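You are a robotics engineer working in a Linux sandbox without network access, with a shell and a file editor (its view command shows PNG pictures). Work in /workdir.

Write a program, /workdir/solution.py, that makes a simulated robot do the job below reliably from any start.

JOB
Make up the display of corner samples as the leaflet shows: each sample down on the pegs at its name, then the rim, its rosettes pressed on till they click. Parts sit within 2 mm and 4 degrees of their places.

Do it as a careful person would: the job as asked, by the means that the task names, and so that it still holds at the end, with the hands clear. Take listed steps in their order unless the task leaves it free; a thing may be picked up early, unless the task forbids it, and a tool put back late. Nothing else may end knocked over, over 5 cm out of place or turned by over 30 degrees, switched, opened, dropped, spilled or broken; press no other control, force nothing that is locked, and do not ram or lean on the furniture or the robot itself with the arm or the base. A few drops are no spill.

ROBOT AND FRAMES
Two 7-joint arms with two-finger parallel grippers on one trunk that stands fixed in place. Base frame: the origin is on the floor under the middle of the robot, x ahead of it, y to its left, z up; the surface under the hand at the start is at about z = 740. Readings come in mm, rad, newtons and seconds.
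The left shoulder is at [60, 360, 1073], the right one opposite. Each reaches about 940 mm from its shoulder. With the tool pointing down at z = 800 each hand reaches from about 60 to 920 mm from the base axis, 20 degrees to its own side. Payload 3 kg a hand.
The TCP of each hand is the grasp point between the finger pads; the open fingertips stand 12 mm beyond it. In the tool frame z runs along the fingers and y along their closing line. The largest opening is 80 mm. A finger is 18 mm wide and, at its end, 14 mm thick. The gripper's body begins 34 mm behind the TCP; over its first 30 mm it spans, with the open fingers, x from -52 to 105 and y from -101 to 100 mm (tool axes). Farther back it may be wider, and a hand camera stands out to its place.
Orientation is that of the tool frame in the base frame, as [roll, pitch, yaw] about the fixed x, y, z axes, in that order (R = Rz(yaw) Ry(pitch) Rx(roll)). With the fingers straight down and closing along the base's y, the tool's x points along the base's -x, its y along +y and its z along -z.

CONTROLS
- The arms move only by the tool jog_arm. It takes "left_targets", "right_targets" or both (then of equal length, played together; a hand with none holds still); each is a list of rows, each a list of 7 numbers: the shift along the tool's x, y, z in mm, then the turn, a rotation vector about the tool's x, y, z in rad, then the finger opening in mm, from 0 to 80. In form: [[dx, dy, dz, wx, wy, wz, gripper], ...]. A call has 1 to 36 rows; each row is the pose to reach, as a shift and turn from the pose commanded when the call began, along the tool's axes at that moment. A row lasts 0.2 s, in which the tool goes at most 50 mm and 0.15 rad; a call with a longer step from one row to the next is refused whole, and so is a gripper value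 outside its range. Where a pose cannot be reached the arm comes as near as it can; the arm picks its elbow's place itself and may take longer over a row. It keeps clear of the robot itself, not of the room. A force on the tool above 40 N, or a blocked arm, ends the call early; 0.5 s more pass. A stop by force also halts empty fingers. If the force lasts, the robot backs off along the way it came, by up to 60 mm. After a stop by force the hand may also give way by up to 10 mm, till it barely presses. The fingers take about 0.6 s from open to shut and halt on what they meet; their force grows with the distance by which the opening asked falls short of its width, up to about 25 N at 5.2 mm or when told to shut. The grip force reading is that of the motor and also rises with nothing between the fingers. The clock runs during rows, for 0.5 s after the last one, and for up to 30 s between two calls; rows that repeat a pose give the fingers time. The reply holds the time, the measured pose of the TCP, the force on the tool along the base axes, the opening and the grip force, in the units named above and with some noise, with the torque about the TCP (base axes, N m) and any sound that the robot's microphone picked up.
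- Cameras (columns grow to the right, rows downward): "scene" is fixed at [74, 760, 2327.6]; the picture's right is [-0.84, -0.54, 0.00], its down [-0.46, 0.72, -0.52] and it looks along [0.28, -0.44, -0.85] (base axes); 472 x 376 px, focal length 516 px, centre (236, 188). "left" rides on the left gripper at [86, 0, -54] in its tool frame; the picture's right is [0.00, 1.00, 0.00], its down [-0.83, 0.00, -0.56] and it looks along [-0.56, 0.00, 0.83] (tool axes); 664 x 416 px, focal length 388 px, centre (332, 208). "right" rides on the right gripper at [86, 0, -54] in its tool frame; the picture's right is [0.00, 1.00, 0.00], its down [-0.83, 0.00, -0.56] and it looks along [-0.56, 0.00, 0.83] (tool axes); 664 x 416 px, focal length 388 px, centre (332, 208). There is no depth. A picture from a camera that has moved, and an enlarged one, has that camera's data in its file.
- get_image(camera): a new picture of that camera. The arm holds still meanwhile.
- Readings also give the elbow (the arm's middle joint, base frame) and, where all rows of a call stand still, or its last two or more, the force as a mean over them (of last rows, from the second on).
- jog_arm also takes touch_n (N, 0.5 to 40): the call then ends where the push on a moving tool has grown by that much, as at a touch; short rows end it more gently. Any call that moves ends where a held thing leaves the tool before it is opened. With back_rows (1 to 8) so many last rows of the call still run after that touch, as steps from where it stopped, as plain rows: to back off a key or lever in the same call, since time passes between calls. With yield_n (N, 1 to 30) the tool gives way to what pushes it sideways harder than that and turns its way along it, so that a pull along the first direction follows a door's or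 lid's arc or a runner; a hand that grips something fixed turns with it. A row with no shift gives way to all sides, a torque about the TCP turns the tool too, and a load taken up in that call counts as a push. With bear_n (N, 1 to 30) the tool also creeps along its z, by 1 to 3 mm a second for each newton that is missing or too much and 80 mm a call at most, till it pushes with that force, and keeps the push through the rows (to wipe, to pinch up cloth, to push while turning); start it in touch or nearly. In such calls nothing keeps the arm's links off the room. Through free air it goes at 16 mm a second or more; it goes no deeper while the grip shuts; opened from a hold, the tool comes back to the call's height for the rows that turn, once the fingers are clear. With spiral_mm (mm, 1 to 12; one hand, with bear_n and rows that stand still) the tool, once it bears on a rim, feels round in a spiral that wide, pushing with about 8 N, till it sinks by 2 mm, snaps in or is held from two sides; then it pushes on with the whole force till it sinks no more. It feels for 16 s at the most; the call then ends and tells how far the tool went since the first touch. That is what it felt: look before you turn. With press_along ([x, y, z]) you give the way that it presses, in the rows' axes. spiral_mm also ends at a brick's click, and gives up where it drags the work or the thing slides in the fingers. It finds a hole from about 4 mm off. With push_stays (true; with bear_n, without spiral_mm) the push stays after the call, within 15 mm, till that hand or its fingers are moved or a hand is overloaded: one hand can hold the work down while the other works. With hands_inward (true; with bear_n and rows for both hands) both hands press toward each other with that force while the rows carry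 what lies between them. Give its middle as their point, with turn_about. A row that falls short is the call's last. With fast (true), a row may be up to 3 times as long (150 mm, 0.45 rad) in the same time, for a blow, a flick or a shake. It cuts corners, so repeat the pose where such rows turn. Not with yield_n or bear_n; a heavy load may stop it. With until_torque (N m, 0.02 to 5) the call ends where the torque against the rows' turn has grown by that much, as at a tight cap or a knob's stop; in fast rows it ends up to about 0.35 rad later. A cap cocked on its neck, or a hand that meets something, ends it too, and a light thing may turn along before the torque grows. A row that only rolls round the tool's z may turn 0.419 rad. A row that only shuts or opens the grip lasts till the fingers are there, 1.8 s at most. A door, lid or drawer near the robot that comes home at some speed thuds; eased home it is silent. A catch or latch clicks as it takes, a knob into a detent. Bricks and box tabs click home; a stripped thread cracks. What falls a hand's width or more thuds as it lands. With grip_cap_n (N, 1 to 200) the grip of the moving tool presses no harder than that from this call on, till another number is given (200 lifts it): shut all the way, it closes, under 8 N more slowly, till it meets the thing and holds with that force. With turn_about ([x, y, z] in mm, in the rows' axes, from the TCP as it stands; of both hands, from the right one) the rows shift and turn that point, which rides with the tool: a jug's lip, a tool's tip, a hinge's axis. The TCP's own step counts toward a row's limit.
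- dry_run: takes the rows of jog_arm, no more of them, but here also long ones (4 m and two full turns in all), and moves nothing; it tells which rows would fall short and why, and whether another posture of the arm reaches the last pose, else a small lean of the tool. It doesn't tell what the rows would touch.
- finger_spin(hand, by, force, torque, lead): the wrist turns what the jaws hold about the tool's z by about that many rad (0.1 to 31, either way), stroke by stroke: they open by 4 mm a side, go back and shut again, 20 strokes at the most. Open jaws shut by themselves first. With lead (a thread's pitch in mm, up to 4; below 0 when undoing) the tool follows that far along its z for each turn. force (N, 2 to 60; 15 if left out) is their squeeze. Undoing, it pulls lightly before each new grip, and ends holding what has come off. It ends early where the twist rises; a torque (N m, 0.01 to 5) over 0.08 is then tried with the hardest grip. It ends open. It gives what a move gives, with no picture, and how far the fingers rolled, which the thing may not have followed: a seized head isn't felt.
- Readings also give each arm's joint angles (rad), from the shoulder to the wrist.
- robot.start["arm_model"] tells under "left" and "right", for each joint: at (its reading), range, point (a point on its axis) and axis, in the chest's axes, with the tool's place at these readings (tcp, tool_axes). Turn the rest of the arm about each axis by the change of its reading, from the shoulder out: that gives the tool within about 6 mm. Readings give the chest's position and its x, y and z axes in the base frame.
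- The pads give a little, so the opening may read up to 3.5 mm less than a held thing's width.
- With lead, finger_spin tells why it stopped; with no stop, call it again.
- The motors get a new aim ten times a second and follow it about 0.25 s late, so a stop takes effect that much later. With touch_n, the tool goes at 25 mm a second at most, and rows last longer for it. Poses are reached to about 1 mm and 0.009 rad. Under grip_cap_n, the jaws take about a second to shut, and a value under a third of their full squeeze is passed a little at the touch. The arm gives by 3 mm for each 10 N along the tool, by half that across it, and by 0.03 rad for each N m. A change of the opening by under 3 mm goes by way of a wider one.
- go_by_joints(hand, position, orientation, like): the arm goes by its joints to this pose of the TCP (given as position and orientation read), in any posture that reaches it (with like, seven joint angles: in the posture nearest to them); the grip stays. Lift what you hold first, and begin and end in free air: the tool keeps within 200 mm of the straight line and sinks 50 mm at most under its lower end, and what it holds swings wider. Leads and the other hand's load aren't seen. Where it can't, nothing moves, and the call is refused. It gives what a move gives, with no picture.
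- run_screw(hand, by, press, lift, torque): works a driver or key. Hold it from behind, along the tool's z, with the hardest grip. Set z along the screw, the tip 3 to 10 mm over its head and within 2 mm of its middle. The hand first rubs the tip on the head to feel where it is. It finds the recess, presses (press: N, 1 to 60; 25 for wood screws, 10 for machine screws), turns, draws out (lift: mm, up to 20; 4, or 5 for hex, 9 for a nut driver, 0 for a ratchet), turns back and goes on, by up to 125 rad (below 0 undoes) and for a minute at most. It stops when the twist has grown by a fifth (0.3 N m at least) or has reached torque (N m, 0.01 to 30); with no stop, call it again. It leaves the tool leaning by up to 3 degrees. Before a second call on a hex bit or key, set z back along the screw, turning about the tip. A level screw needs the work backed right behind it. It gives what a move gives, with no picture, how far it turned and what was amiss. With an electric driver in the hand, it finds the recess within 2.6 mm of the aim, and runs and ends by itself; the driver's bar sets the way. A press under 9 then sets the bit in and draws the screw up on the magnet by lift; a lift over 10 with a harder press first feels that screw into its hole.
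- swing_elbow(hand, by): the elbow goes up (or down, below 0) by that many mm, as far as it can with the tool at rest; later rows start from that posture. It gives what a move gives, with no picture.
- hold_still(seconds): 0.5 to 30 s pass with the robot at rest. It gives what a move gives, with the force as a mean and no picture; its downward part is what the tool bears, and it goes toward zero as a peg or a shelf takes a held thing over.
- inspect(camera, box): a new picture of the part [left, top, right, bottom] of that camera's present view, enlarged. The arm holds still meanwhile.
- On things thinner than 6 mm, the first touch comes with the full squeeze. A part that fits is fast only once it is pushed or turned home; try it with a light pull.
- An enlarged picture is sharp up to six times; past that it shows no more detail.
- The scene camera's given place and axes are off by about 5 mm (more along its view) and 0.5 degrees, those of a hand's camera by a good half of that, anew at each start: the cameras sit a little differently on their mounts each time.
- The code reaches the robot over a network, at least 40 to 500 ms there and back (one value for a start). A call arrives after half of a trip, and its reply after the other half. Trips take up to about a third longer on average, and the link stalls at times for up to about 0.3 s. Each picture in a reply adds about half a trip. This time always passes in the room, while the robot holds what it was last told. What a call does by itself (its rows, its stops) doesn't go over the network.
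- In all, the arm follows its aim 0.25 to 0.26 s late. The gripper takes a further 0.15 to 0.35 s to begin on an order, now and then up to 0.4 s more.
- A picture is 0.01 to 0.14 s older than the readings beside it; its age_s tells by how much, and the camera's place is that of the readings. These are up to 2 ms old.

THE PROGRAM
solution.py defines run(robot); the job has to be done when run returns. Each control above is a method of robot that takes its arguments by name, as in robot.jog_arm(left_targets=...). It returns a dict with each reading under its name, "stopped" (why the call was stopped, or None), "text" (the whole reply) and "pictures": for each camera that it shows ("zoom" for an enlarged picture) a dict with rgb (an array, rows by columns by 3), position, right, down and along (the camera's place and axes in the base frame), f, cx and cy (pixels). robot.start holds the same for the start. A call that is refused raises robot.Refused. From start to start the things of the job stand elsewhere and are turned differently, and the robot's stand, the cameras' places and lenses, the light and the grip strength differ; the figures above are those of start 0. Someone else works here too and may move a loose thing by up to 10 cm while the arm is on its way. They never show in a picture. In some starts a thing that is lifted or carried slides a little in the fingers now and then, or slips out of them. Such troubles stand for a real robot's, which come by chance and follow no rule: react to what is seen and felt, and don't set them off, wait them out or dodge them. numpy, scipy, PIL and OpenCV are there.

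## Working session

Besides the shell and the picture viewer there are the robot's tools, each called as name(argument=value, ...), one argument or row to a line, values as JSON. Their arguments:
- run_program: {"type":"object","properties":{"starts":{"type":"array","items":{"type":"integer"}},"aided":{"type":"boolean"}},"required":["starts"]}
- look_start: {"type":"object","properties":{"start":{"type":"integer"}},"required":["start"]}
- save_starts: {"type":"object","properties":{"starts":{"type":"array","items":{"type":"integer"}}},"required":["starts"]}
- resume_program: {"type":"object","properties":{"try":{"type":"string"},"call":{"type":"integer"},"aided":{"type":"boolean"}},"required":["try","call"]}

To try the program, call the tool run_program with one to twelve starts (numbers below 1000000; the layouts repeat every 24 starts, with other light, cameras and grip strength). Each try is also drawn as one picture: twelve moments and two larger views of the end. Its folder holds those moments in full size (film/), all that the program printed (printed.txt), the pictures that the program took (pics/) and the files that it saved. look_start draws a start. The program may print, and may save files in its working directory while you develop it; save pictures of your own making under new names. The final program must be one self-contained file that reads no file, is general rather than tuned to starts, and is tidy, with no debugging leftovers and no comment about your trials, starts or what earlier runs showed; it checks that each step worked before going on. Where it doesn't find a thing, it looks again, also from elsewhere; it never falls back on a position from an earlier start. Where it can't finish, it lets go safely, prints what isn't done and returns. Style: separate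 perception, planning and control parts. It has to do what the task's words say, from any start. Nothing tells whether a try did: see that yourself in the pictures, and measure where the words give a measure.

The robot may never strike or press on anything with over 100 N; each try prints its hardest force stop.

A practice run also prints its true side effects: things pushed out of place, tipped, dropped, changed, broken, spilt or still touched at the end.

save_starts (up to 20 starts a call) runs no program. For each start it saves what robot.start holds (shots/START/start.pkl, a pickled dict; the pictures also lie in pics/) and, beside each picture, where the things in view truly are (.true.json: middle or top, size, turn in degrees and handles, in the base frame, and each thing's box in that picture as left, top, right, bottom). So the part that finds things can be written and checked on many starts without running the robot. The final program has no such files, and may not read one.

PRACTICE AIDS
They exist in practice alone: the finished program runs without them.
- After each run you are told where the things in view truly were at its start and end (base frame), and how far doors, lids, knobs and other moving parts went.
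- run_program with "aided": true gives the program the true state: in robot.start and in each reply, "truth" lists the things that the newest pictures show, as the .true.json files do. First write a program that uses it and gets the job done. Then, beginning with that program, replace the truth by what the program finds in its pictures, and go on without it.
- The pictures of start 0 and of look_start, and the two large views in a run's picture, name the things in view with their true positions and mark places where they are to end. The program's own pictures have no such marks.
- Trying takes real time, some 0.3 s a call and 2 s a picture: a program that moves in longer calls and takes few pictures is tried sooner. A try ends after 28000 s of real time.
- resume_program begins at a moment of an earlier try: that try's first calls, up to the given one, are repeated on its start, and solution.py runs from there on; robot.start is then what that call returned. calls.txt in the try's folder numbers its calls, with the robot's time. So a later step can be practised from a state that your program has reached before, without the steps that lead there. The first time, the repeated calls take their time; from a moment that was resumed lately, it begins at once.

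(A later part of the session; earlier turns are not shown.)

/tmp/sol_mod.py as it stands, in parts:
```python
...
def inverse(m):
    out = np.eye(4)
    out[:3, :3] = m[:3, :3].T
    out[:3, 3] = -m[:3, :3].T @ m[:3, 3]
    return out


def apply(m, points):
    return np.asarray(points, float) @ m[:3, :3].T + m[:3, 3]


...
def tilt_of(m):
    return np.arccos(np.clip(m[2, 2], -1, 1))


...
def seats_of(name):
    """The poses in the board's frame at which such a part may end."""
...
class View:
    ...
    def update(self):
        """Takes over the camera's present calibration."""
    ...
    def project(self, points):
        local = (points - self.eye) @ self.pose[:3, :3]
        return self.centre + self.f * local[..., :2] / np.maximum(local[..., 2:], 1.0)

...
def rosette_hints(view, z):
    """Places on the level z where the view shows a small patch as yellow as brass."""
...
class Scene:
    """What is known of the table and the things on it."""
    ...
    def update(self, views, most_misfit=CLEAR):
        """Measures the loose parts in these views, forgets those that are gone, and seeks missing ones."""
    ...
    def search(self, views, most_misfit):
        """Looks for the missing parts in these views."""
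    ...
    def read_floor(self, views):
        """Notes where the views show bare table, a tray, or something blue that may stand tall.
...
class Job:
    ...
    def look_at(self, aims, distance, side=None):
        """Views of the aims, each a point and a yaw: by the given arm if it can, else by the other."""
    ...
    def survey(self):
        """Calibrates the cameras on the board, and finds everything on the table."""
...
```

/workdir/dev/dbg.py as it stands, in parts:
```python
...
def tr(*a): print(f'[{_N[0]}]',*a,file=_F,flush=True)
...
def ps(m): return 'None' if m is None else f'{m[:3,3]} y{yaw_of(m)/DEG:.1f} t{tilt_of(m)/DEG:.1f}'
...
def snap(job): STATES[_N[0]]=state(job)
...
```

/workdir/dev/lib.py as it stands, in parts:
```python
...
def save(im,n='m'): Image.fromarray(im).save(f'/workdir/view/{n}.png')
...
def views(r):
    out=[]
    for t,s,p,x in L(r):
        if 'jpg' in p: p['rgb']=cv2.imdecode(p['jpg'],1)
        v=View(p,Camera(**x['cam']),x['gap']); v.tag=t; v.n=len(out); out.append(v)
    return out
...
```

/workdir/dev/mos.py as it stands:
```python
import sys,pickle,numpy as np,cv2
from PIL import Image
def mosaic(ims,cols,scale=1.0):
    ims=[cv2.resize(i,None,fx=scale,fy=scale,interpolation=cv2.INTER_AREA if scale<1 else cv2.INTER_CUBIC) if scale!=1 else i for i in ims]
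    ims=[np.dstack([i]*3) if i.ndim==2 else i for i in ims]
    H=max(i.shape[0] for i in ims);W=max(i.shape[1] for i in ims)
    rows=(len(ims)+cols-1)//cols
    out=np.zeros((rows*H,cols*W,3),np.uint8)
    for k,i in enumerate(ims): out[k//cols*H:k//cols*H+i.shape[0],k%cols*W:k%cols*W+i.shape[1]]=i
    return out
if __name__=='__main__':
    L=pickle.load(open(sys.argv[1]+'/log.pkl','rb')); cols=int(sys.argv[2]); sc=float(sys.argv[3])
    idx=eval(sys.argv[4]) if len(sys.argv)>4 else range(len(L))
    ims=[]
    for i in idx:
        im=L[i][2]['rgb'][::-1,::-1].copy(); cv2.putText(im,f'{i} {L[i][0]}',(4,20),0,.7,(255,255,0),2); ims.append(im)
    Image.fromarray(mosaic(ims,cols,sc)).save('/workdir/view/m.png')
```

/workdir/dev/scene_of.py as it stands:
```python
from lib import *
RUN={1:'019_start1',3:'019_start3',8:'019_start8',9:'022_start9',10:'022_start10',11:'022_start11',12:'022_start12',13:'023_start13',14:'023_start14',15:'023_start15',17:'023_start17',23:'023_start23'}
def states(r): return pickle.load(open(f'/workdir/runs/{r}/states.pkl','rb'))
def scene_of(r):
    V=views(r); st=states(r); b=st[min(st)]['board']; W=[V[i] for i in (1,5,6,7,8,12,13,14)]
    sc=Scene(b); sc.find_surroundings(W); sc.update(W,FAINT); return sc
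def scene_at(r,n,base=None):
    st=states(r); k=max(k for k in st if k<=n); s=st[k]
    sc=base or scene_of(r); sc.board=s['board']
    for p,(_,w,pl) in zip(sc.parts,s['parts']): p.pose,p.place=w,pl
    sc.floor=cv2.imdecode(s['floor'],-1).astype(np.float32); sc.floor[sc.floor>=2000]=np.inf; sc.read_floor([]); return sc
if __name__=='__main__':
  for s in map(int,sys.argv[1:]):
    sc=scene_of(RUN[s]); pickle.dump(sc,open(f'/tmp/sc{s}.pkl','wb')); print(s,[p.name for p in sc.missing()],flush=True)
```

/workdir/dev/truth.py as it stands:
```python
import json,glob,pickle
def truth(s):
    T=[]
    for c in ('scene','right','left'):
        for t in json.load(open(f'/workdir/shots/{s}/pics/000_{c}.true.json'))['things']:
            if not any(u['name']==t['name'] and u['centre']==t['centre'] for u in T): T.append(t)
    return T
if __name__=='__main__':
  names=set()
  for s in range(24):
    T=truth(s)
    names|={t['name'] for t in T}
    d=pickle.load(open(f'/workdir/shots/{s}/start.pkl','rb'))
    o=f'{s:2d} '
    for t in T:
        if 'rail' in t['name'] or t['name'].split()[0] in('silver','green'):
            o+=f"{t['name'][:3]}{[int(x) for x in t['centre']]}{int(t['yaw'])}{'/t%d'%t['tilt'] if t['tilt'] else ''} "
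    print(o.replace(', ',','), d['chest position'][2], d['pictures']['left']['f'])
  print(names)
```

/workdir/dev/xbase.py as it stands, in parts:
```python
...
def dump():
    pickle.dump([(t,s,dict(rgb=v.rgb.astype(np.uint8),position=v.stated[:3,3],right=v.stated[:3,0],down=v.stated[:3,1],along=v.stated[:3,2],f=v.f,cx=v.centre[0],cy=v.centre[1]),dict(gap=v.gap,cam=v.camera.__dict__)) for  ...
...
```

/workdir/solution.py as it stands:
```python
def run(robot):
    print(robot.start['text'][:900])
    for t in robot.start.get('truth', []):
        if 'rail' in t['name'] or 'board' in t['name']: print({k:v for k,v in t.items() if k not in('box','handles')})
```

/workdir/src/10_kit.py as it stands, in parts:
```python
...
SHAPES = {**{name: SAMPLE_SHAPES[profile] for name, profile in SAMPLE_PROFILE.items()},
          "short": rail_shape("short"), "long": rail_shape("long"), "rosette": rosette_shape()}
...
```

View /workdir/view/m.png

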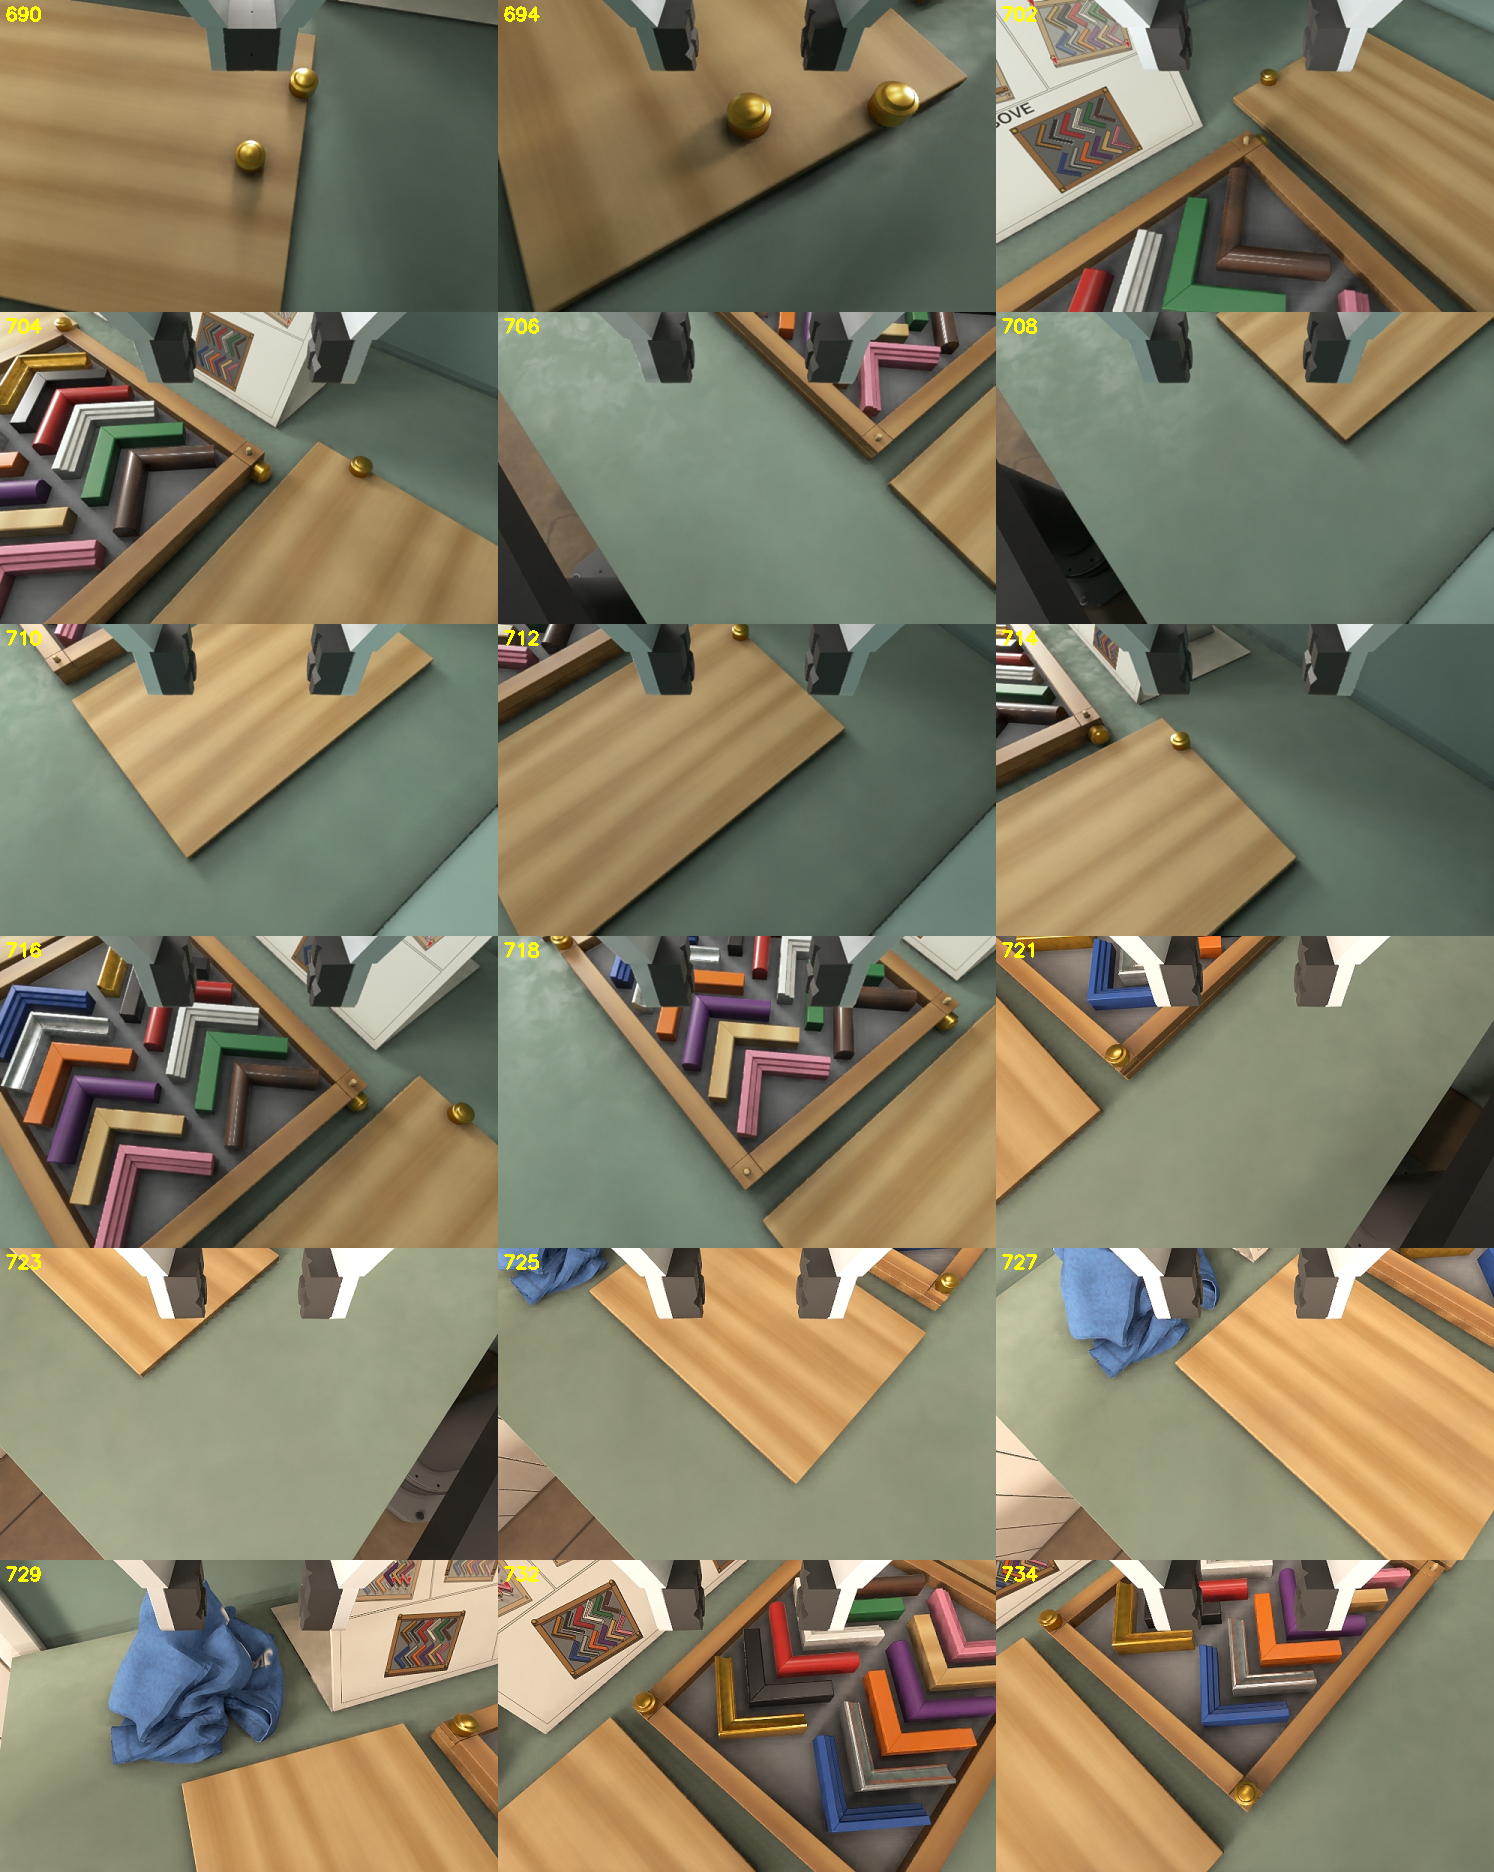

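```bash
cd /workdir; cut -c1-260 dev/dbg.py | sed -n '1,37p;49,80p'; cat dev/mk.sh; cat > /tmp/only_survey.py <<'E'
def work(self):
    self.survey(); snap(self)
Job.work=work
E
dev/mk.sh dev/dbg.py /tmp/only_survey.py;  sed -n 625,660p runs/045_start119/calls.txt | awk '{printf "%s:%s:%s ", $1,$2,substr($4,1,2)}'; echo; sed -n 455,500p runs/045_start117/calls.txt | awk '{printf "%s:%s:%s ", $1,$2,substr($4,1,2)}'; for r in 117 119; do grep -n "get_image\|inspect" runs/045_start$r/calls.txt | cut -d: -f1 > /tmp/a; ls runs/045_start$r/pics | grep png | grep -v "^000" | sort -n | sed 's/_.*//' > /tmp/b; paste /tmp/a /tmp/b | grep -w "511\|515\|694\|702"; done
```

```text
# ---- development logging (not part of the solution)
import pickle,time,traceback
np.set_printoptions(precision=1,suppress=True,linewidth=200)
TC=[0]; _G=open('moves.txt','w'); _F=open('trace.txt','w'); LOG=[]; _N=[0]; JOB=[]
def tr(*a): print(f'[{_N[0]}]',*a,file=_F,flush=True)
_call=Link.call
def call(self,control,**k):
    t0=time.time()
    try: r=_call(self,control,**k)
    except Exception as e: _N[0]+=1; tr('   !! refused',control,e,k if control!='jog_arm' else ''); raise
    _N[0]+=1; TC[0]+=time.time()-t0
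    if 'time_s' in r and 'left_position' in r: print(_N[0],r['time_s'],control,r.get('stopped'),*[(s,r[s+'_position'],r[s+'_joint angles'],r[s+'_contact_force'],r[s+'_finger_gap']) for s in SIDES if s+'_targets' in k or k.get('hand')==s],r.get('heard',''),file
    x={a:b for a,b in r.items() if not a.startswith(('left_','right_','chest','time','truth','pictures','text','stopped','stops so','left joints','right joints','hardest'))}
    if (r.get('stopped') and 'as much as was asked' not in r['stopped']) or (x and control=='jog_arm' and not all('stopped' in a for a in x)): tr('   !!',r.get('time_s'),r.get('stopped'),x)
    return r
Link.call=call
_look=Arm.look
def look(self,zoom=None):
    v=_look(self,zoom); v.n=len(LOG)
    LOG.append((f'{_N[0]}',self.side,dict(jpg=cv2.imencode('.png',v.rgb.astype(np.uint8))[1],position=v.stated[:3,3],right=v.stated[:3,0],down=v.stated[:3,1],along=v.stated[:3,2],f=v.f,cx=v.centre[0],cy=v.centre[1]),dict(gap=v.gap,cam=self.camera.__dict__))); 
Arm.look=look
def ps(m): return 'None' if m is None else f'{m[:3,3]} y{yaw_of(m)/DEG:.1f} t{tilt_of(m)/DEG:.1f}'
def delta(a,b,shape):
    return f'{apply(b,shape.middle)-apply(a,shape.middle)} r{turn_of(inverse(a)@b)/DEG}'
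def wrap(cls,name,after,before=None):
    f=getattr(cls,name)
    def g(self,*a,**k):
        b=before(self,*a,**k) if before else None
        r=f(self,*a,**k); after(self,r,b,*a,**k); return r
    setattr(cls,name,g)
def state(job): return dict(board=job.scene.board,parts=[(p.name,p.pose,p.place) for p in job.scene.parts],cams={s:a.camera.__dict__ for s,a in job.arms.items()},floor=cv2.imencode('.png',np.uint16(np.minimum(job.scene.floor,2000)))[1],leaflet=getattr(job.scen
STATES={}
def snap(job): STATES[_N[0]]=state(job)
wrap(Job,'survey',lambda s,r,b:(tr('board',ps(s.scene.board),'leaf',ps(inverse(s.scene.board)@s.scene.leaflet),'missing',[p.name for p in s.scene.missing()],[(p.name,p.middle,round(tilt_of(p.pose)/DEG)) for p in s.scene.known() if p.name=='rosette' or tilt_of(
wrap(Job,'find_missing',lambda s,r,b,*a:(b or a) and tr('find_missing',a,b,'->',[(p.name,ps(p.pose)) for p in s.scene.parts if p.name in b or p.pose is None],'pic',len(LOG)),lambda s,*a:[p.name for p in s.scene.missing()])
_chk=Scene.check; CH=[None]
def check(self,part,where,views):
    f=_chk(self,part,where,views); CH[0]=(f and (delta(where,f.pose,part.shape),round(float(f.quality),2)),FQ[-1],[v.n for v in views]); return f
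Scene.check=check
wrap(Job,'sits',lambda s,r,b,p,*a:tr('  sits',p.name,r,CH[0]))
wrap(Scene,'follow_board',lambda s,r,b,v,p,*a:tr('  board',(apply(r,p)-p)[:2],round(yaw_of(r)*1000,1),FQ[-1]))
wrap(Job,'review',lambda s,r,b:snap(s),lambda s:tr('REVIEW'))
wrap(Arm,'align',lambda s,r,b,*a:AL.append((_N[0]-b,round(float(r),2))),lambda s,*a:_N[0]); AL=[]
wrap(Job,'press',lambda s,r,b,p,f:tr('  press',p,round(r,1)))
wrap(Arm,'feel_in',lambda s,r,b,f:tr('  feel_in',(s.pose-b)[:3,3],s.link.readings['stopped'][30:90] if s.link.readings['stopped'] else None),lambda s,f:s.pose)
wrap(Job,'install',lambda s,r,b,p:snap(s))
wrap(Job,'recover',lambda *a:0,lambda s,t:(tr('RECOVER',t),snap(s)))
_run=run
def run(robot):
    t0=time.time()
    try: _run(robot)
    except Exception: traceback.print_exc(file=_F); raise
    finally:
        tr('END real',round(time.time()-t0),'in calls',round(TC[0]),'cpu',round(time.process_time())); pickle.dump(LOG,open('log.pkl','wb')); pickle.dump(STATES,open('states.pkl','wb'))
_report=report
def report(trouble):
    if not isinstance(trouble,(Setback,Stop)): traceback.print_exc(file=_F)
    _report(trouble)
#!/bin/bash
cd /workdir; cat src/[0-9]*.py "$@" > solution.py; python3 -m py_compile solution.py
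625:1289.0:jo 626:1291.3:jo 627:1291.6:ge 628:1295.4:go 629:1300.2:go 630:1300.5:ge 631:1303.7:go 632:1304.0:ge 633:1306.9:go 634:1308.8:jo 635:1309.2:ge 636:1311.4:jo 637:1313.8:jo 638:1315.5:jo 639:1317.8:jo 640:1319.2:go 641:1320.9:jo 642:1326.6:go 643:1327.1:ge 644:1330.5:go 645:1330.9:ge 646:1335.7:go 647:1336.1:ge 648:1338.5:go 649:1338.9:ge 650:1341.2:go 651:1341.7:ge 652:1344.0:go 653:1344.4:ge 654:1346.5:go 655:1346.8:ge 656:1348.9:go 657:1349.2:ge 658:1351.6:go 659:1352.0:ge 660:1364.2:go 
455:934.4:ge 456:936.6:jo 457:939.0:jo 458:940.6:jo 459:942.7:jo 460:943.0:ge 461:945.8:go 462:947.4:jo 463:949.8:go 464:950.1:ge 465:952.8:go 466:953.0:ge 467:960.0:go 468:960.2:ge 469:962.9:go 470:963.2:ge 471:966.3:go 472:966.5:ge 473:969.0:go 474:969.2:ge 475:971.8:go 476:972.1:ge 477:975.0:go 478:975.2:ge 479:977.7:go 480:978.0:ge 481:996.2:go 482:996.5:ge 483:999.8:go 484:1000.1:ge 485:1003.1:go 486:1004.8:jo 487:1005.1:ge 488:1007.3:jo 489:1009.7:jo 490:1011.3:jo 491:1013.4:jo 492:1013.7:ge 493:1015.4:go 494:1015.7:ge 495:1017.6:jo 496:1020.2:jo 497:1021.8:jo 498:1024.0:jo 499:1025.9:go 500:1027.5:jo 460	511
464	515
511	564
515	568
644	702
459	511
511	565
635	694
643	702
694	754
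702	763
```

run_program(
  starts=[117,119],
)

```text
start 117: the program ran to its end; ended at 86 s after 56 calls; force stops 0; side effects: none; picture: runs/048_start117/film.png
truly, at the start (base frame, mm): gold corner sample middle [617.0, 265.0, 761.0], turned 136.0 degrees; black corner sample middle [729.0, -296.0, 760.0], turned 135.0 degrees; red corner sample middle [753.0, 267.0, 761.0], turned 136.0 degrees; white corner sample middle [820.0, -296.0, 761.0], turned 135.0 degrees; green corner sample middle [592.0, -296.0, 760.0], turned 135.0 degrees; brown corner sample middle [708.0, 267.0, 761.0], turned 136.0 degrees; blue corner sample middle [683.0, -296.0, 761.0], turned 135.0 degrees; silver corner sample middle [571.0, 265.0, 761.0], turned 136.0 degrees; orange corner sample middle [638.0, -296.0, 760.0], turned 135.0 degrees; purple corner sample middle [799.0, 268.0, 761.0], turned 136.0 degrees; beige corner sample middle [774.0, -296.0, 760.0], turned 135.0 degrees; pink corner sample middle [662.0, 266.0, 761.0], turned 136.0 degrees; short rim rail middle [708.0, 362.0, 758.0], turned 1.0 degrees; long rim rail middle [730.0, -391.0, 758.0], turned 0.0 degrees; short rim rail middle [658.0, 438.0, 755.0], turned -7.0 degrees; long rim rail middle [695.0, -507.0, 753.0], turned 161.0 degrees
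truly, at the end (base frame, mm): gold corner sample middle [617.0, 265.0, 761.0], turned 136.0 degrees; black corner sample middle [729.0, -296.0, 760.0], turned 135.0 degrees; red corner sample middle [753.0, 267.0, 761.0], turned 136.0 degrees; white corner sample middle [820.0, -296.0, 761.0], turned 135.0 degrees; green corner sample middle [592.0, -296.0, 760.0], turned 135.0 degrees; brown corner sample middle [708.0, 267.0, 761.0], turned 136.0 degrees; blue corner sample middle [683.0, -296.0, 761.0], turned 135.0 degrees; silver corner sample middle [571.0, 265.0, 761.0], turned 136.0 degrees; orange corner sample middle [638.0, -296.0, 760.0], turned 135.0 degrees; purple corner sample middle [799.0, 268.0, 761.0], turned 136.0 degrees; beige corner sample middle [774.0, -296.0, 760.0], turned 135.0 degrees; pink corner sample middle [662.0, 266.0, 761.0], turned 136.0 degrees; short rim rail middle [708.0, 362.0, 758.0], turned 1.0 degrees; long rim rail middle [730.0, -391.0, 758.0], turned 0.0 degrees; short rim rail middle [658.0, 438.0, 755.0], turned -7.0 degrees; long rim rail middle [695.0, -507.0, 753.0], turned 161.0 degrees
The display is made up.

start 119: the program ran to its end; ended at 91 s after 56 calls; force stops 0; side effects: none; picture: runs/048_start119/film.png
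truly, at the start (base frame, mm): gold corner sample middle [573.0, 323.0, 761.0], turned 132.0 degrees; black corner sample middle [679.0, -246.0, 760.0], turned 135.0 degrees; red corner sample middle [709.0, 314.0, 761.0], turned 132.0 degrees; white corner sample middle [770.0, -246.0, 761.0], turned 135.0 degrees; green corner sample middle [542.0, -246.0, 760.0], turned 135.0 degrees; brown corner sample middle [664.0, 317.0, 761.0], turned 132.0 degrees; blue corner sample middle [633.0, -246.0, 761.0], turned 135.0 degrees; silver corner sample middle [527.0, 325.0, 761.0], turned 132.0 degrees; orange corner sample middle [588.0, -246.0, 760.0], turned 135.0 degrees; purple corner sample middle [754.0, 312.0, 761.0], turned 132.0 degrees; beige corner sample middle [724.0, -246.0, 760.0], turned 135.0 degrees; pink corner sample middle [618.0, 320.0, 761.0], turned 132.0 degrees; short rim rail middle [670.0, 412.0, 758.0], turned -3.0 degrees; long rim rail middle [614.0, -457.0, 747.0], turned -175.0 degrees; short rim rail middle [635.0, 550.0, 747.0], turned 20.0 degrees; long rim rail middle [695.0, -389.0, 758.0], turned 4.0 degrees
truly, at the end (base frame, mm): gold corner sample middle [573.0, 323.0, 761.0], turned 132.0 degrees; black corner sample middle [679.0, -246.0, 760.0], turned 135.0 degrees; red corner sample middle [709.0, 314.0, 761.0], turned 132.0 degrees; white corner sample middle [770.0, -246.0, 761.0], turned 135.0 degrees; green corner sample middle [542.0, -246.0, 760.0], turned 135.0 degrees; brown corner sample middle [664.0, 317.0, 761.0], turned 132.0 degrees; blue corner sample middle [633.0, -246.0, 761.0], turned 135.0 degrees; silver corner sample middle [527.0, 325.0, 761.0], turned 132.0 degrees; orange corner sample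 middle [588.0, -246.0, 760.0], turned 135.0 degrees; purple corner sample middle [754.0, 312.0, 761.0], turned 132.0 degrees; beige corner sample middle [724.0, -246.0, 760.0], turned 135.0 degrees; pink corner sample middle [618.0, 320.0, 761.0], turned 132.0 degrees; short rim rail middle [670.0, 412.0, 758.0], turned -3.0 degrees; long rim rail middle [614.0, -457.0, 747.0], turned -175.0 degrees; short rim rail middle [635.0, 550.0, 747.0], turned 20.0 degrees; long rim rail middle [695.0, -389.0, 758.0], turned 4.0 degrees
The display is made up.
```

```bash
cd /workdir; cat > dev/restore2.py <<'E'
# restore2.py 117|119 : edits the survey state of run 048 into the state of run 045 after the slip, as states.pkl of runs/fake_N
from scene_of import *
import os,shutil
n=sys.argv[1]; r=f'048_start{n}'; st=states(r); s=dict(st[max(st)]); b=s['board']; P=[]; used={}
for name,w,pl in s['parts']:
    k=used[name]=used.get(name,-1)+1
    if name in SLOTS: pl=0
    elif n=='119':
        if name!='rosette': pl=k
        elif w[1,3]>b[1,3]: pl=used['ros']=used.get('ros',-2)+2
        elif 'gone' not in used and w[0,3]==min(w2[0,3] for n2,w2,_ in s['parts'] if n2=='rosette' and w2[1,3]<b[1,3]): w=None; used['gone']=1
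    elif name=='short' and w[1,3]>400: w=None
    P.append((name,b@seats_of(name)[pl] if pl is not None else w,pl))
s['parts']=P; print([(n,None if w is None else w[:3,3].round(),pl) for n,w,pl in P[12:]])
os.makedirs(f'/workdir/runs/fake_{n}',exist_ok=True); pickle.dump({0:s},open(f'/workdir/runs/fake_{n}/states.pkl','wb'))
E
dev/py restore2.py 117; dev/py restore2.py 119; dev/py restore.py fake_119 641; cp /tmp/rest.py /tmp/rest119.py;  dev/py restore.py fake_117 462; cp /tmp/rest.py /tmp/rest117.py
cat > /tmp/look119.py <<'E'
def work(self):
    self.survey(); sc=self.scene
    p=apply(sc.board,(135,-195,-14))
    try:
        sc.update(self.look_at([(p,-40*DEG),(p,40*DEG)],310)); tr([(q.name,ps(q.pose)) for q in sc.parts[16:]])
        self.look_at([(p,y*DEG) for y in (-90,-45,0,45,90)],200,'right')
        self.look_at([(apply(sc.board,(x,-y,0)),-50*DEG) for x,y in SEARCH_SPOTS[4:]],300,'right')
        self.look_at([(apply(sc.board,(x,y,0)),a*DEG) for x,y in SEARCH_SPOTS[5:] for a in (-50,50,0)],300,'left')
    finally: snap(self)
Job.work=work
E
dev/mk.sh dev/dbg.py /tmp/rest119.py /tmp/look119.py
```

```text
[('short', None, None), ('short', array([708., 361., 750.]), None), ('long', array([ 729., -391.,  750.]), None), ('long', array([ 695., -507.,  746.]), None), ('rosette', array([ 880., -249.,  750.]), None), ('rosette', array([859., 315., 750.]), None), ('rosette', array([901., 242., 739.]), None), ('rosette', array([ 935., -394.,  739.]), None)]
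[('short', array([655., 205., 754.]), 0), ('short', array([ 655., -137.,  754.]), 1), ('long', array([796.,  34., 754.]), 0), ('long', array([514.,  34., 754.]), 1), ('rosette', array([796., 205., 768.]), 0), ('rosette', None, None), ('rosette', array([514., 205., 768.]), 2), ('rosette', array([ 859., -228.,  750.]), None)]
states at [0] using 0
states at [0] using 0
```

resume_program(
  try="045_start119",
  call=641,
)

```text
start 119: the program ran to its end; ended at 1384 s after 35 calls; force stops 0; side effects: none; picture: runs/049_start119/film.png
truly, at the start (base frame, mm): gold corner sample middle [573.0, 323.0, 761.0], turned 132.0 degrees; black corner sample middle [679.0, -246.0, 760.0], turned 135.0 degrees; red corner sample middle [709.0, 314.0, 761.0], turned 132.0 degrees; white corner sample middle [770.0, -246.0, 761.0], turned 135.0 degrees; green corner sample middle [542.0, -246.0, 760.0], turned 135.0 degrees; brown corner sample middle [664.0, 317.0, 761.0], turned 132.0 degrees; blue corner sample middle [633.0, -246.0, 761.0], turned 135.0 degrees; silver corner sample middle [527.0, 325.0, 761.0], turned 132.0 degrees; orange corner sample middle [588.0, -246.0, 760.0], turned 135.0 degrees; purple corner sample middle [754.0, 312.0, 761.0], turned 132.0 degrees; beige corner sample middle [724.0, -246.0, 760.0], turned 135.0 degrees; pink corner sample middle [618.0, 320.0, 761.0], turned 132.0 degrees; short rim rail middle [670.0, 412.0, 758.0], turned -3.0 degrees; long rim rail middle [614.0, -457.0, 747.0], turned -175.0 degrees; short rim rail middle [635.0, 550.0, 747.0], turned 20.0 degrees; long rim rail middle [695.0, -389.0, 758.0], turned 4.0 degrees
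truly, at the end (base frame, mm): gold corner sample middle [719.0, 123.0, 764.0], turned -135.0 degrees; black corner sample middle [719.0, 77.0, 763.0], turned -135.0 degrees; red corner sample middle [719.0, 32.0, 764.0], turned -135.0 degrees; white corner sample middle [718.0, -14.0, 764.0], turned -135.0 degrees; green corner sample middle [718.0, -59.0, 763.0], turned -135.0 degrees; brown corner sample middle [718.0, -105.0, 764.0], turned -135.0 degrees; blue corner sample middle [588.0, 123.0, 764.0], turned -135.0 degrees; silver corner sample middle [588.0, 78.0, 764.0], turned -135.0 degrees; orange corner sample middle [588.0, 33.0, 763.0], turned -135.0 degrees; purple corner sample middle [587.0, -13.0, 764.0], turned -135.0 degrees; beige corner sample middle [587.0, -59.0, 763.0], turned -135.0 degrees; pink corner sample middle [586.0, -104.0, 764.0], turned -135.0 degrees; short rim rail middle [652.0, -137.0, 761.0], turned 0.0 degrees; long rim rail middle [794.0, 33.0, 761.0], turned 90.0 degrees; short rim rail middle [654.0, 205.0, 761.0], turned 0.0 degrees; long rim rail middle [512.0, 35.0, 761.0], turned 90.0 degrees
The display is made up.
```

```bash
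cd /workdir; cut -c1-250 runs/049_start119/trace.txt; cat > dev/t_r119.py <<'E'
from lib import *
from scene_of import *
def scene_from(r,n=10**9):
    st=states(r); s=st[max(k for k in st if k<=n)]
    sc=Scene(s['low']); sc.board=s['board']; sc.leaflet=s['leaflet']; sc.table_colour=s['colour']
    for p,(_,w,pl) in zip(sc.parts,s['parts']): p.pose,p.place=w,pl
    sc.floor=cv2.imdecode(s['floor'],-1).astype(np.float32); sc.floor[sc.floor>=2000]=np.inf; sc.read_floor([])
    sc.fixed=cv2.imdecode(s['fixed'],-1).astype(np.float32)/10; return sc
if __name__=='__main__':
    r='049_start119'; V=views(r); sc=scene_from(r); p=apply(sc.board,(135,-195,-4)); ims=[]
    for v in V[:10]:
        c=v.project(p); x,y=np.clip(c-(60,45),0,v.size-(120,90)).astype(int)
        im=cv2.resize(np.uint8(v.rgb[y:y+90,x:x+120]),None,fx=2.5,fy=2.5,interpolation=cv2.INTER_CUBIC)[::-1,::-1].copy(); cv2.putText(im,str(v.n),(5,20),0,.6,(255,255,0),2); ims.append(im)
    save(np.vstack([np.hstack(ims[:5]),np.hstack(ims[5:])]))
    for v in V:
        print(v.n,[(round(float(s),2),apply(inverse(sc.board),w[:3,3])[:2].round().tolist()) for s,_,w in rosette_hints(v,sc.table+18)])
E
dev/py t_r119.py
```

```text
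[646]   refit rosette True [-0.  -0.5  0. ] r[ 0. -0.  0.] q0.65 pics [0, 1]
[646] [('rosette', '[795.9 205.1 767.9] y0.0 t0.0'), ('rosette', 'None'), ('rosette', '[513.9 205.1 767.9] y0.0 t0.0'), ('rosette', '[ 859.  -228.4  750.4] y-0.0 t0.0')]
[675] RECOVER the end
[676] END real 44 in calls 39 cpu 6
0 [(0.83, [136.0, -189.0]), (0.93, [200.0, -261.0]), (0.38, [212.0, -45.0]), (0.56, [230.0, -39.0]), (0.43, [278.0, -79.0]), (0.45, [368.0, -79.0])]
1 [(0.71, [-17.0, -2.0]), (0.92, [135.0, -190.0]), (0.93, [201.0, -264.0])]
2 [(0.74, [137.0, -189.0])]
3 [(0.73, [136.0, -188.0])]
4 [(0.91, [133.0, -190.0]), (0.47, [207.0, -88.0])]
5 [(0.93, [133.0, -189.0]), (0.94, [201.0, -263.0])]
6 [(0.44, [15.0, -136.0]), (0.4, [113.0, -94.0]), (0.95, [139.0, -190.0]), (0.93, [203.0, -264.0])]
7 [(0.94, [139.0, -193.0]), (0.91, [203.0, -265.0])]
8 [(0.68, [-20.0, -1.0]), (0.61, [114.0, 111.0]), (0.73, [128.0, 97.0]), (0.44, [136.0, -189.0]), (0.94, [195.0, -255.0]), (0.42, [212.0, -15.0]), (0.46, [234.0, -43.0])]
9 [(0.43, [-152.0, -419.0]), (0.44, [-18.0, 1.0]), (0.9, [20.0, 87.0]), (0.85, [30.0, 97.0])]
10 [(0.76, [22.0, 87.0]), (0.94, [146.0, 169.0]), (0.4, [212.0, -17.0]), (0.4, [218.0, 123.0]), (0.37, [236.0, 197.0]), (0.55, [254.0, 153.0]), (0.4, [266.0, 189.0]), (0.43, [274.0, 125.0]), (0.55, [314.0, 181.0])]
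11 [(0.95, [-150.0, 177.0]), (0.43, [114.0, 93.0]), (0.94, [148.0, 175.0]), (0.45, [212.0, -15.0]), (0.51, [230.0, -45.0])]
12 [(0.75, [19.0, 94.0]), (0.86, [141.0, 172.0]), (0.56, [261.0, 110.0])]
13 [(0.93, [-140.0, 169.0]), (0.63, [-116.0, -1.0]), (0.5, [-74.0, 43.0]), (0.85, [18.0, 91.0]), (0.91, [148.0, 167.0]), (0.52, [230.0, 181.0]), (0.74, [266.0, 157.0])]
14 [(0.94, [-139.0, 176.0]), (0.8, [23.0, 92.0]), (0.72, [35.0, 104.0])]
15 [(0.94, [-137.0, 174.0]), (0.76, [-115.0, 4.0]), (0.46, [-99.0, 22.0]), (0.46, [-17.0, -6.0]), (0.47, [-1.0, -164.0]), (0.5, [7.0, -166.0])]
```

View /workdir/view/m.png

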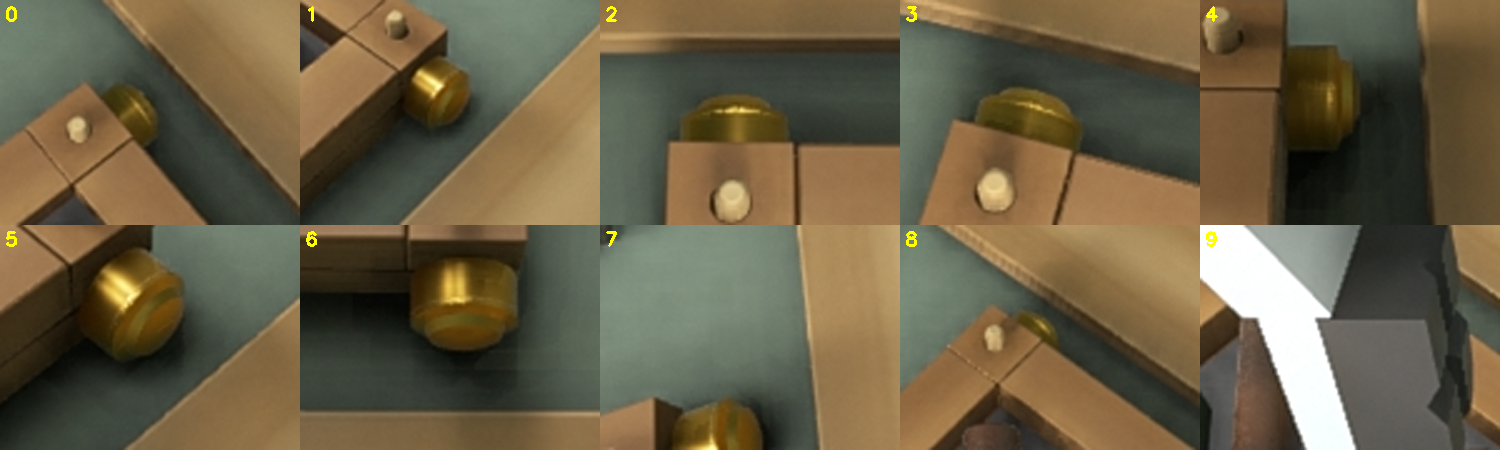

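```bash
cd /workdir; sed -n '/^def rosette_shape/,/^def /p' src/10_kit.py | head -24; cat > dev/t_r119b.py <<'E'
from t_r119 import *
r='049_start119'; V=views(r); sc=scene_from(r)
def ps(m): m=inverse(sc.board)@m; return f'{apply(m,SHAPES["rosette"].middle)} t{tilt_of(m)/DEG:.0f}'
_t=Scene.is_taken
def t(s,k,w):
    o=_t(s,k,w)
    if VERB: print('   taken',ps(w),o)
    return o
Scene.is_taken=t
_rf=S.resting_fit
def rf(*a):
    f=_rf(*a); print('  rf',ps(f.pose),round(f.quality,2),round(f.seen)); return f
S.resting_fit=rf
_m=Scene.misfits
def m(*a):
    o=_m(*a); print('  ->',{k:round(float(v[1]),1) for k,v in o.items()}); return o
Scene.misfits=m
for vs in eval(sys.argv[1]):
    VERB=len(sys.argv)>2; sc.parts[17].pose=None; print(vs); sc.search([V[i] for i in vs],FAINT); print('=>',sc.parts[17].pose is not None and ps(sc.parts[17].pose))
E
dev/py t_r119b.py "[(0,1)]" v | head -40;  dev/py t_r119b.py "[(10,13),(11,14),(12,15),(9,)]"
```

```text
def rosette_shape():
    """Origin under the middle."""
    radius, height = ROSETTE_PROFILE[0][0], ROSETTE_PROFILE[-1][1]
    shape = Shape(2.5, [box((-radius, radius), (-radius, radius), (0, height))], (0, 0, 6))
    shape.add_loft([circle(0, 0, z, r - ROSETTE_BEVEL) for r, z in ROSETTE_PROFILE])
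    shape.add_print(circle(0, 0, 0, RAIL_HOLE, 12), normal=-UP)
    shape.hulls = [hull_planes(np.vstack([circle(0, 0, z, r, 12) for r, z in rings]))
                   for rings in (ROSETTE_PROFILE[:2], ROSETTE_PROFILE[2:])]
    shape.skin = np.vstack([circle(0, 0, height, 2, 4), circle(0, 0, height - 0.7, 5, 10),
                            circle(0, 0, 9.6, 9, 12)])
    shape.done()
    shape.weights[np.linalg.norm(shape.points, axis=1) < 5] *= 4      # only its hole tells it upside down
    return shape


def slot_pose(row, column):
(0, 1)
   taken [ 204.89 -264.89   -8.5 ] t0 True
   taken [ 199.15 -259.61    2.5 ] t0 True
   taken [ 208.13 -262.05   -8.5 ] t0 True
   taken [ 198.93 -264.07    2.5 ] t0 True
   taken [ 131.52 -192.42    6.  ] t0 False
   taken [ 127.6  -195.88   13.  ] t0 False
   taken [ 123.68 -199.34   20.  ] t0 False
   taken [ 120.32 -202.31   26.  ] t0 False
   taken [ 139.64 -185.25   -8.5 ] t0 True
   taken [ 133.48 -190.69    2.5 ] t0 False
  rf [ 134.89 -187.68    2.5 ] t0 0.4 181
  -> {}
   taken [ 134.61 -187.37    6.  ] t0 False
   taken [ 132.59 -185.85   13.  ] t0 False
   taken [ 130.57 -184.32   20.  ] t0 False
   taken [ 128.83 -183.02   26.  ] t0 False
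   taken [ 138.79 -190.53   -8.5 ] t0 False
   taken [ 135.62 -188.13    2.5 ] t0 False
   taken [-16.96  -8.76   6.  ] t0 True
   taken [-16.41 -17.74  13.  ] t0 False
   taken [-15.86 -26.73  20.  ] t0 False
   taken [-15.39 -34.43  26.  ] t0 False
  rf [-15.59 -38.48  36.56] t97 0.41 97
  -> {'rosette': -1.2}
   taken [-15.67 -38.47  36.56] t97 False
   taken [235.88 -35.61  -8.5 ] t0 True
   taken [228.94 -39.23   2.5 ] t0 True
   taken [378.4  -76.93  -8.5 ] t0 True
   taken [365.93 -78.94   2.5 ] t0 True
   taken [285.45 -76.92  -8.5 ] t0 True
   taken [276.59 -78.94   2.5 ] t0 True
   taken [217.29 -41.81  -8.5 ] t0 True
   taken [211.07 -45.18   2.5 ] t0 True
=> False
(10, 13)
  rf [124.12 170.31  20.  ] t0 0.37 266
  -> {}
  rf [ 4.09 99.61 24.3 ] t58 0.39 221
  -> {'rosette': -4.3}
  rf [-114.26    6.05   20.  ] t0 0.25 249
  -> {}
  rf [-79.47  60.82  36.11] t84 0.37 262
  -> {'rosette': -2.1}
=> [ 4.02 99.57 24.3 ] t58
(11, 14)
  rf [-148.16  182.28   -8.5 ] t0 0.18 57
  -> {}
  rf [12.97 89.17 22.26] t75 0.45 214
  -> {'rosette': -5.3}
  rf [17.21 97.97 33.02] t74 0.45 217
  -> {'rosette': -5.3}
  rf [103.21  86.78  26.  ] t0 0.48 274
  -> {'rosette': -4.9}
=> [17.13 97.9  33.02] t74
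(12, 15)
  rf [125.36 167.69  28.96] t58 0.63 110
  -> {'rosette': -7.2}
  rf [-122.23   10.54   26.61] t67 0.34 133
  -> {}
  rf [17.45 88.31 20.  ] t0 0.44 243
  -> {'rosette': -4.0}
  rf [ -11.27 -139.23   34.51] t98 0.42 53
  -> {'rosette': -3.6}
  rf [ -11.46 -148.09   17.44] t81 0.53 47
  -> {}
  rf [-106.78   32.66   13.  ] t0 0.45 118
  -> {'rosette': -1.5}
  rf [-23.29   2.1   20.  ] t0 0.28 236
  -> {}
=> [17.52 88.2  20.  ] t0
(9,)
  rf [10.97 81.61 20.  ] t0 0.43 142
  -> {'rosette': -3.8}
  rf [14.35 85.85 23.61] t99 0.59 111
  -> {'rosette': -4.8}
  rf [-22.97  -4.61  20.  ] t0 0.35 128
  -> {}
  rf [-153.75 -410.46    4.25] t90 0.35 140
  -> {'rosette': -2.7}
=> [14.16 85.66 23.61] t99
```

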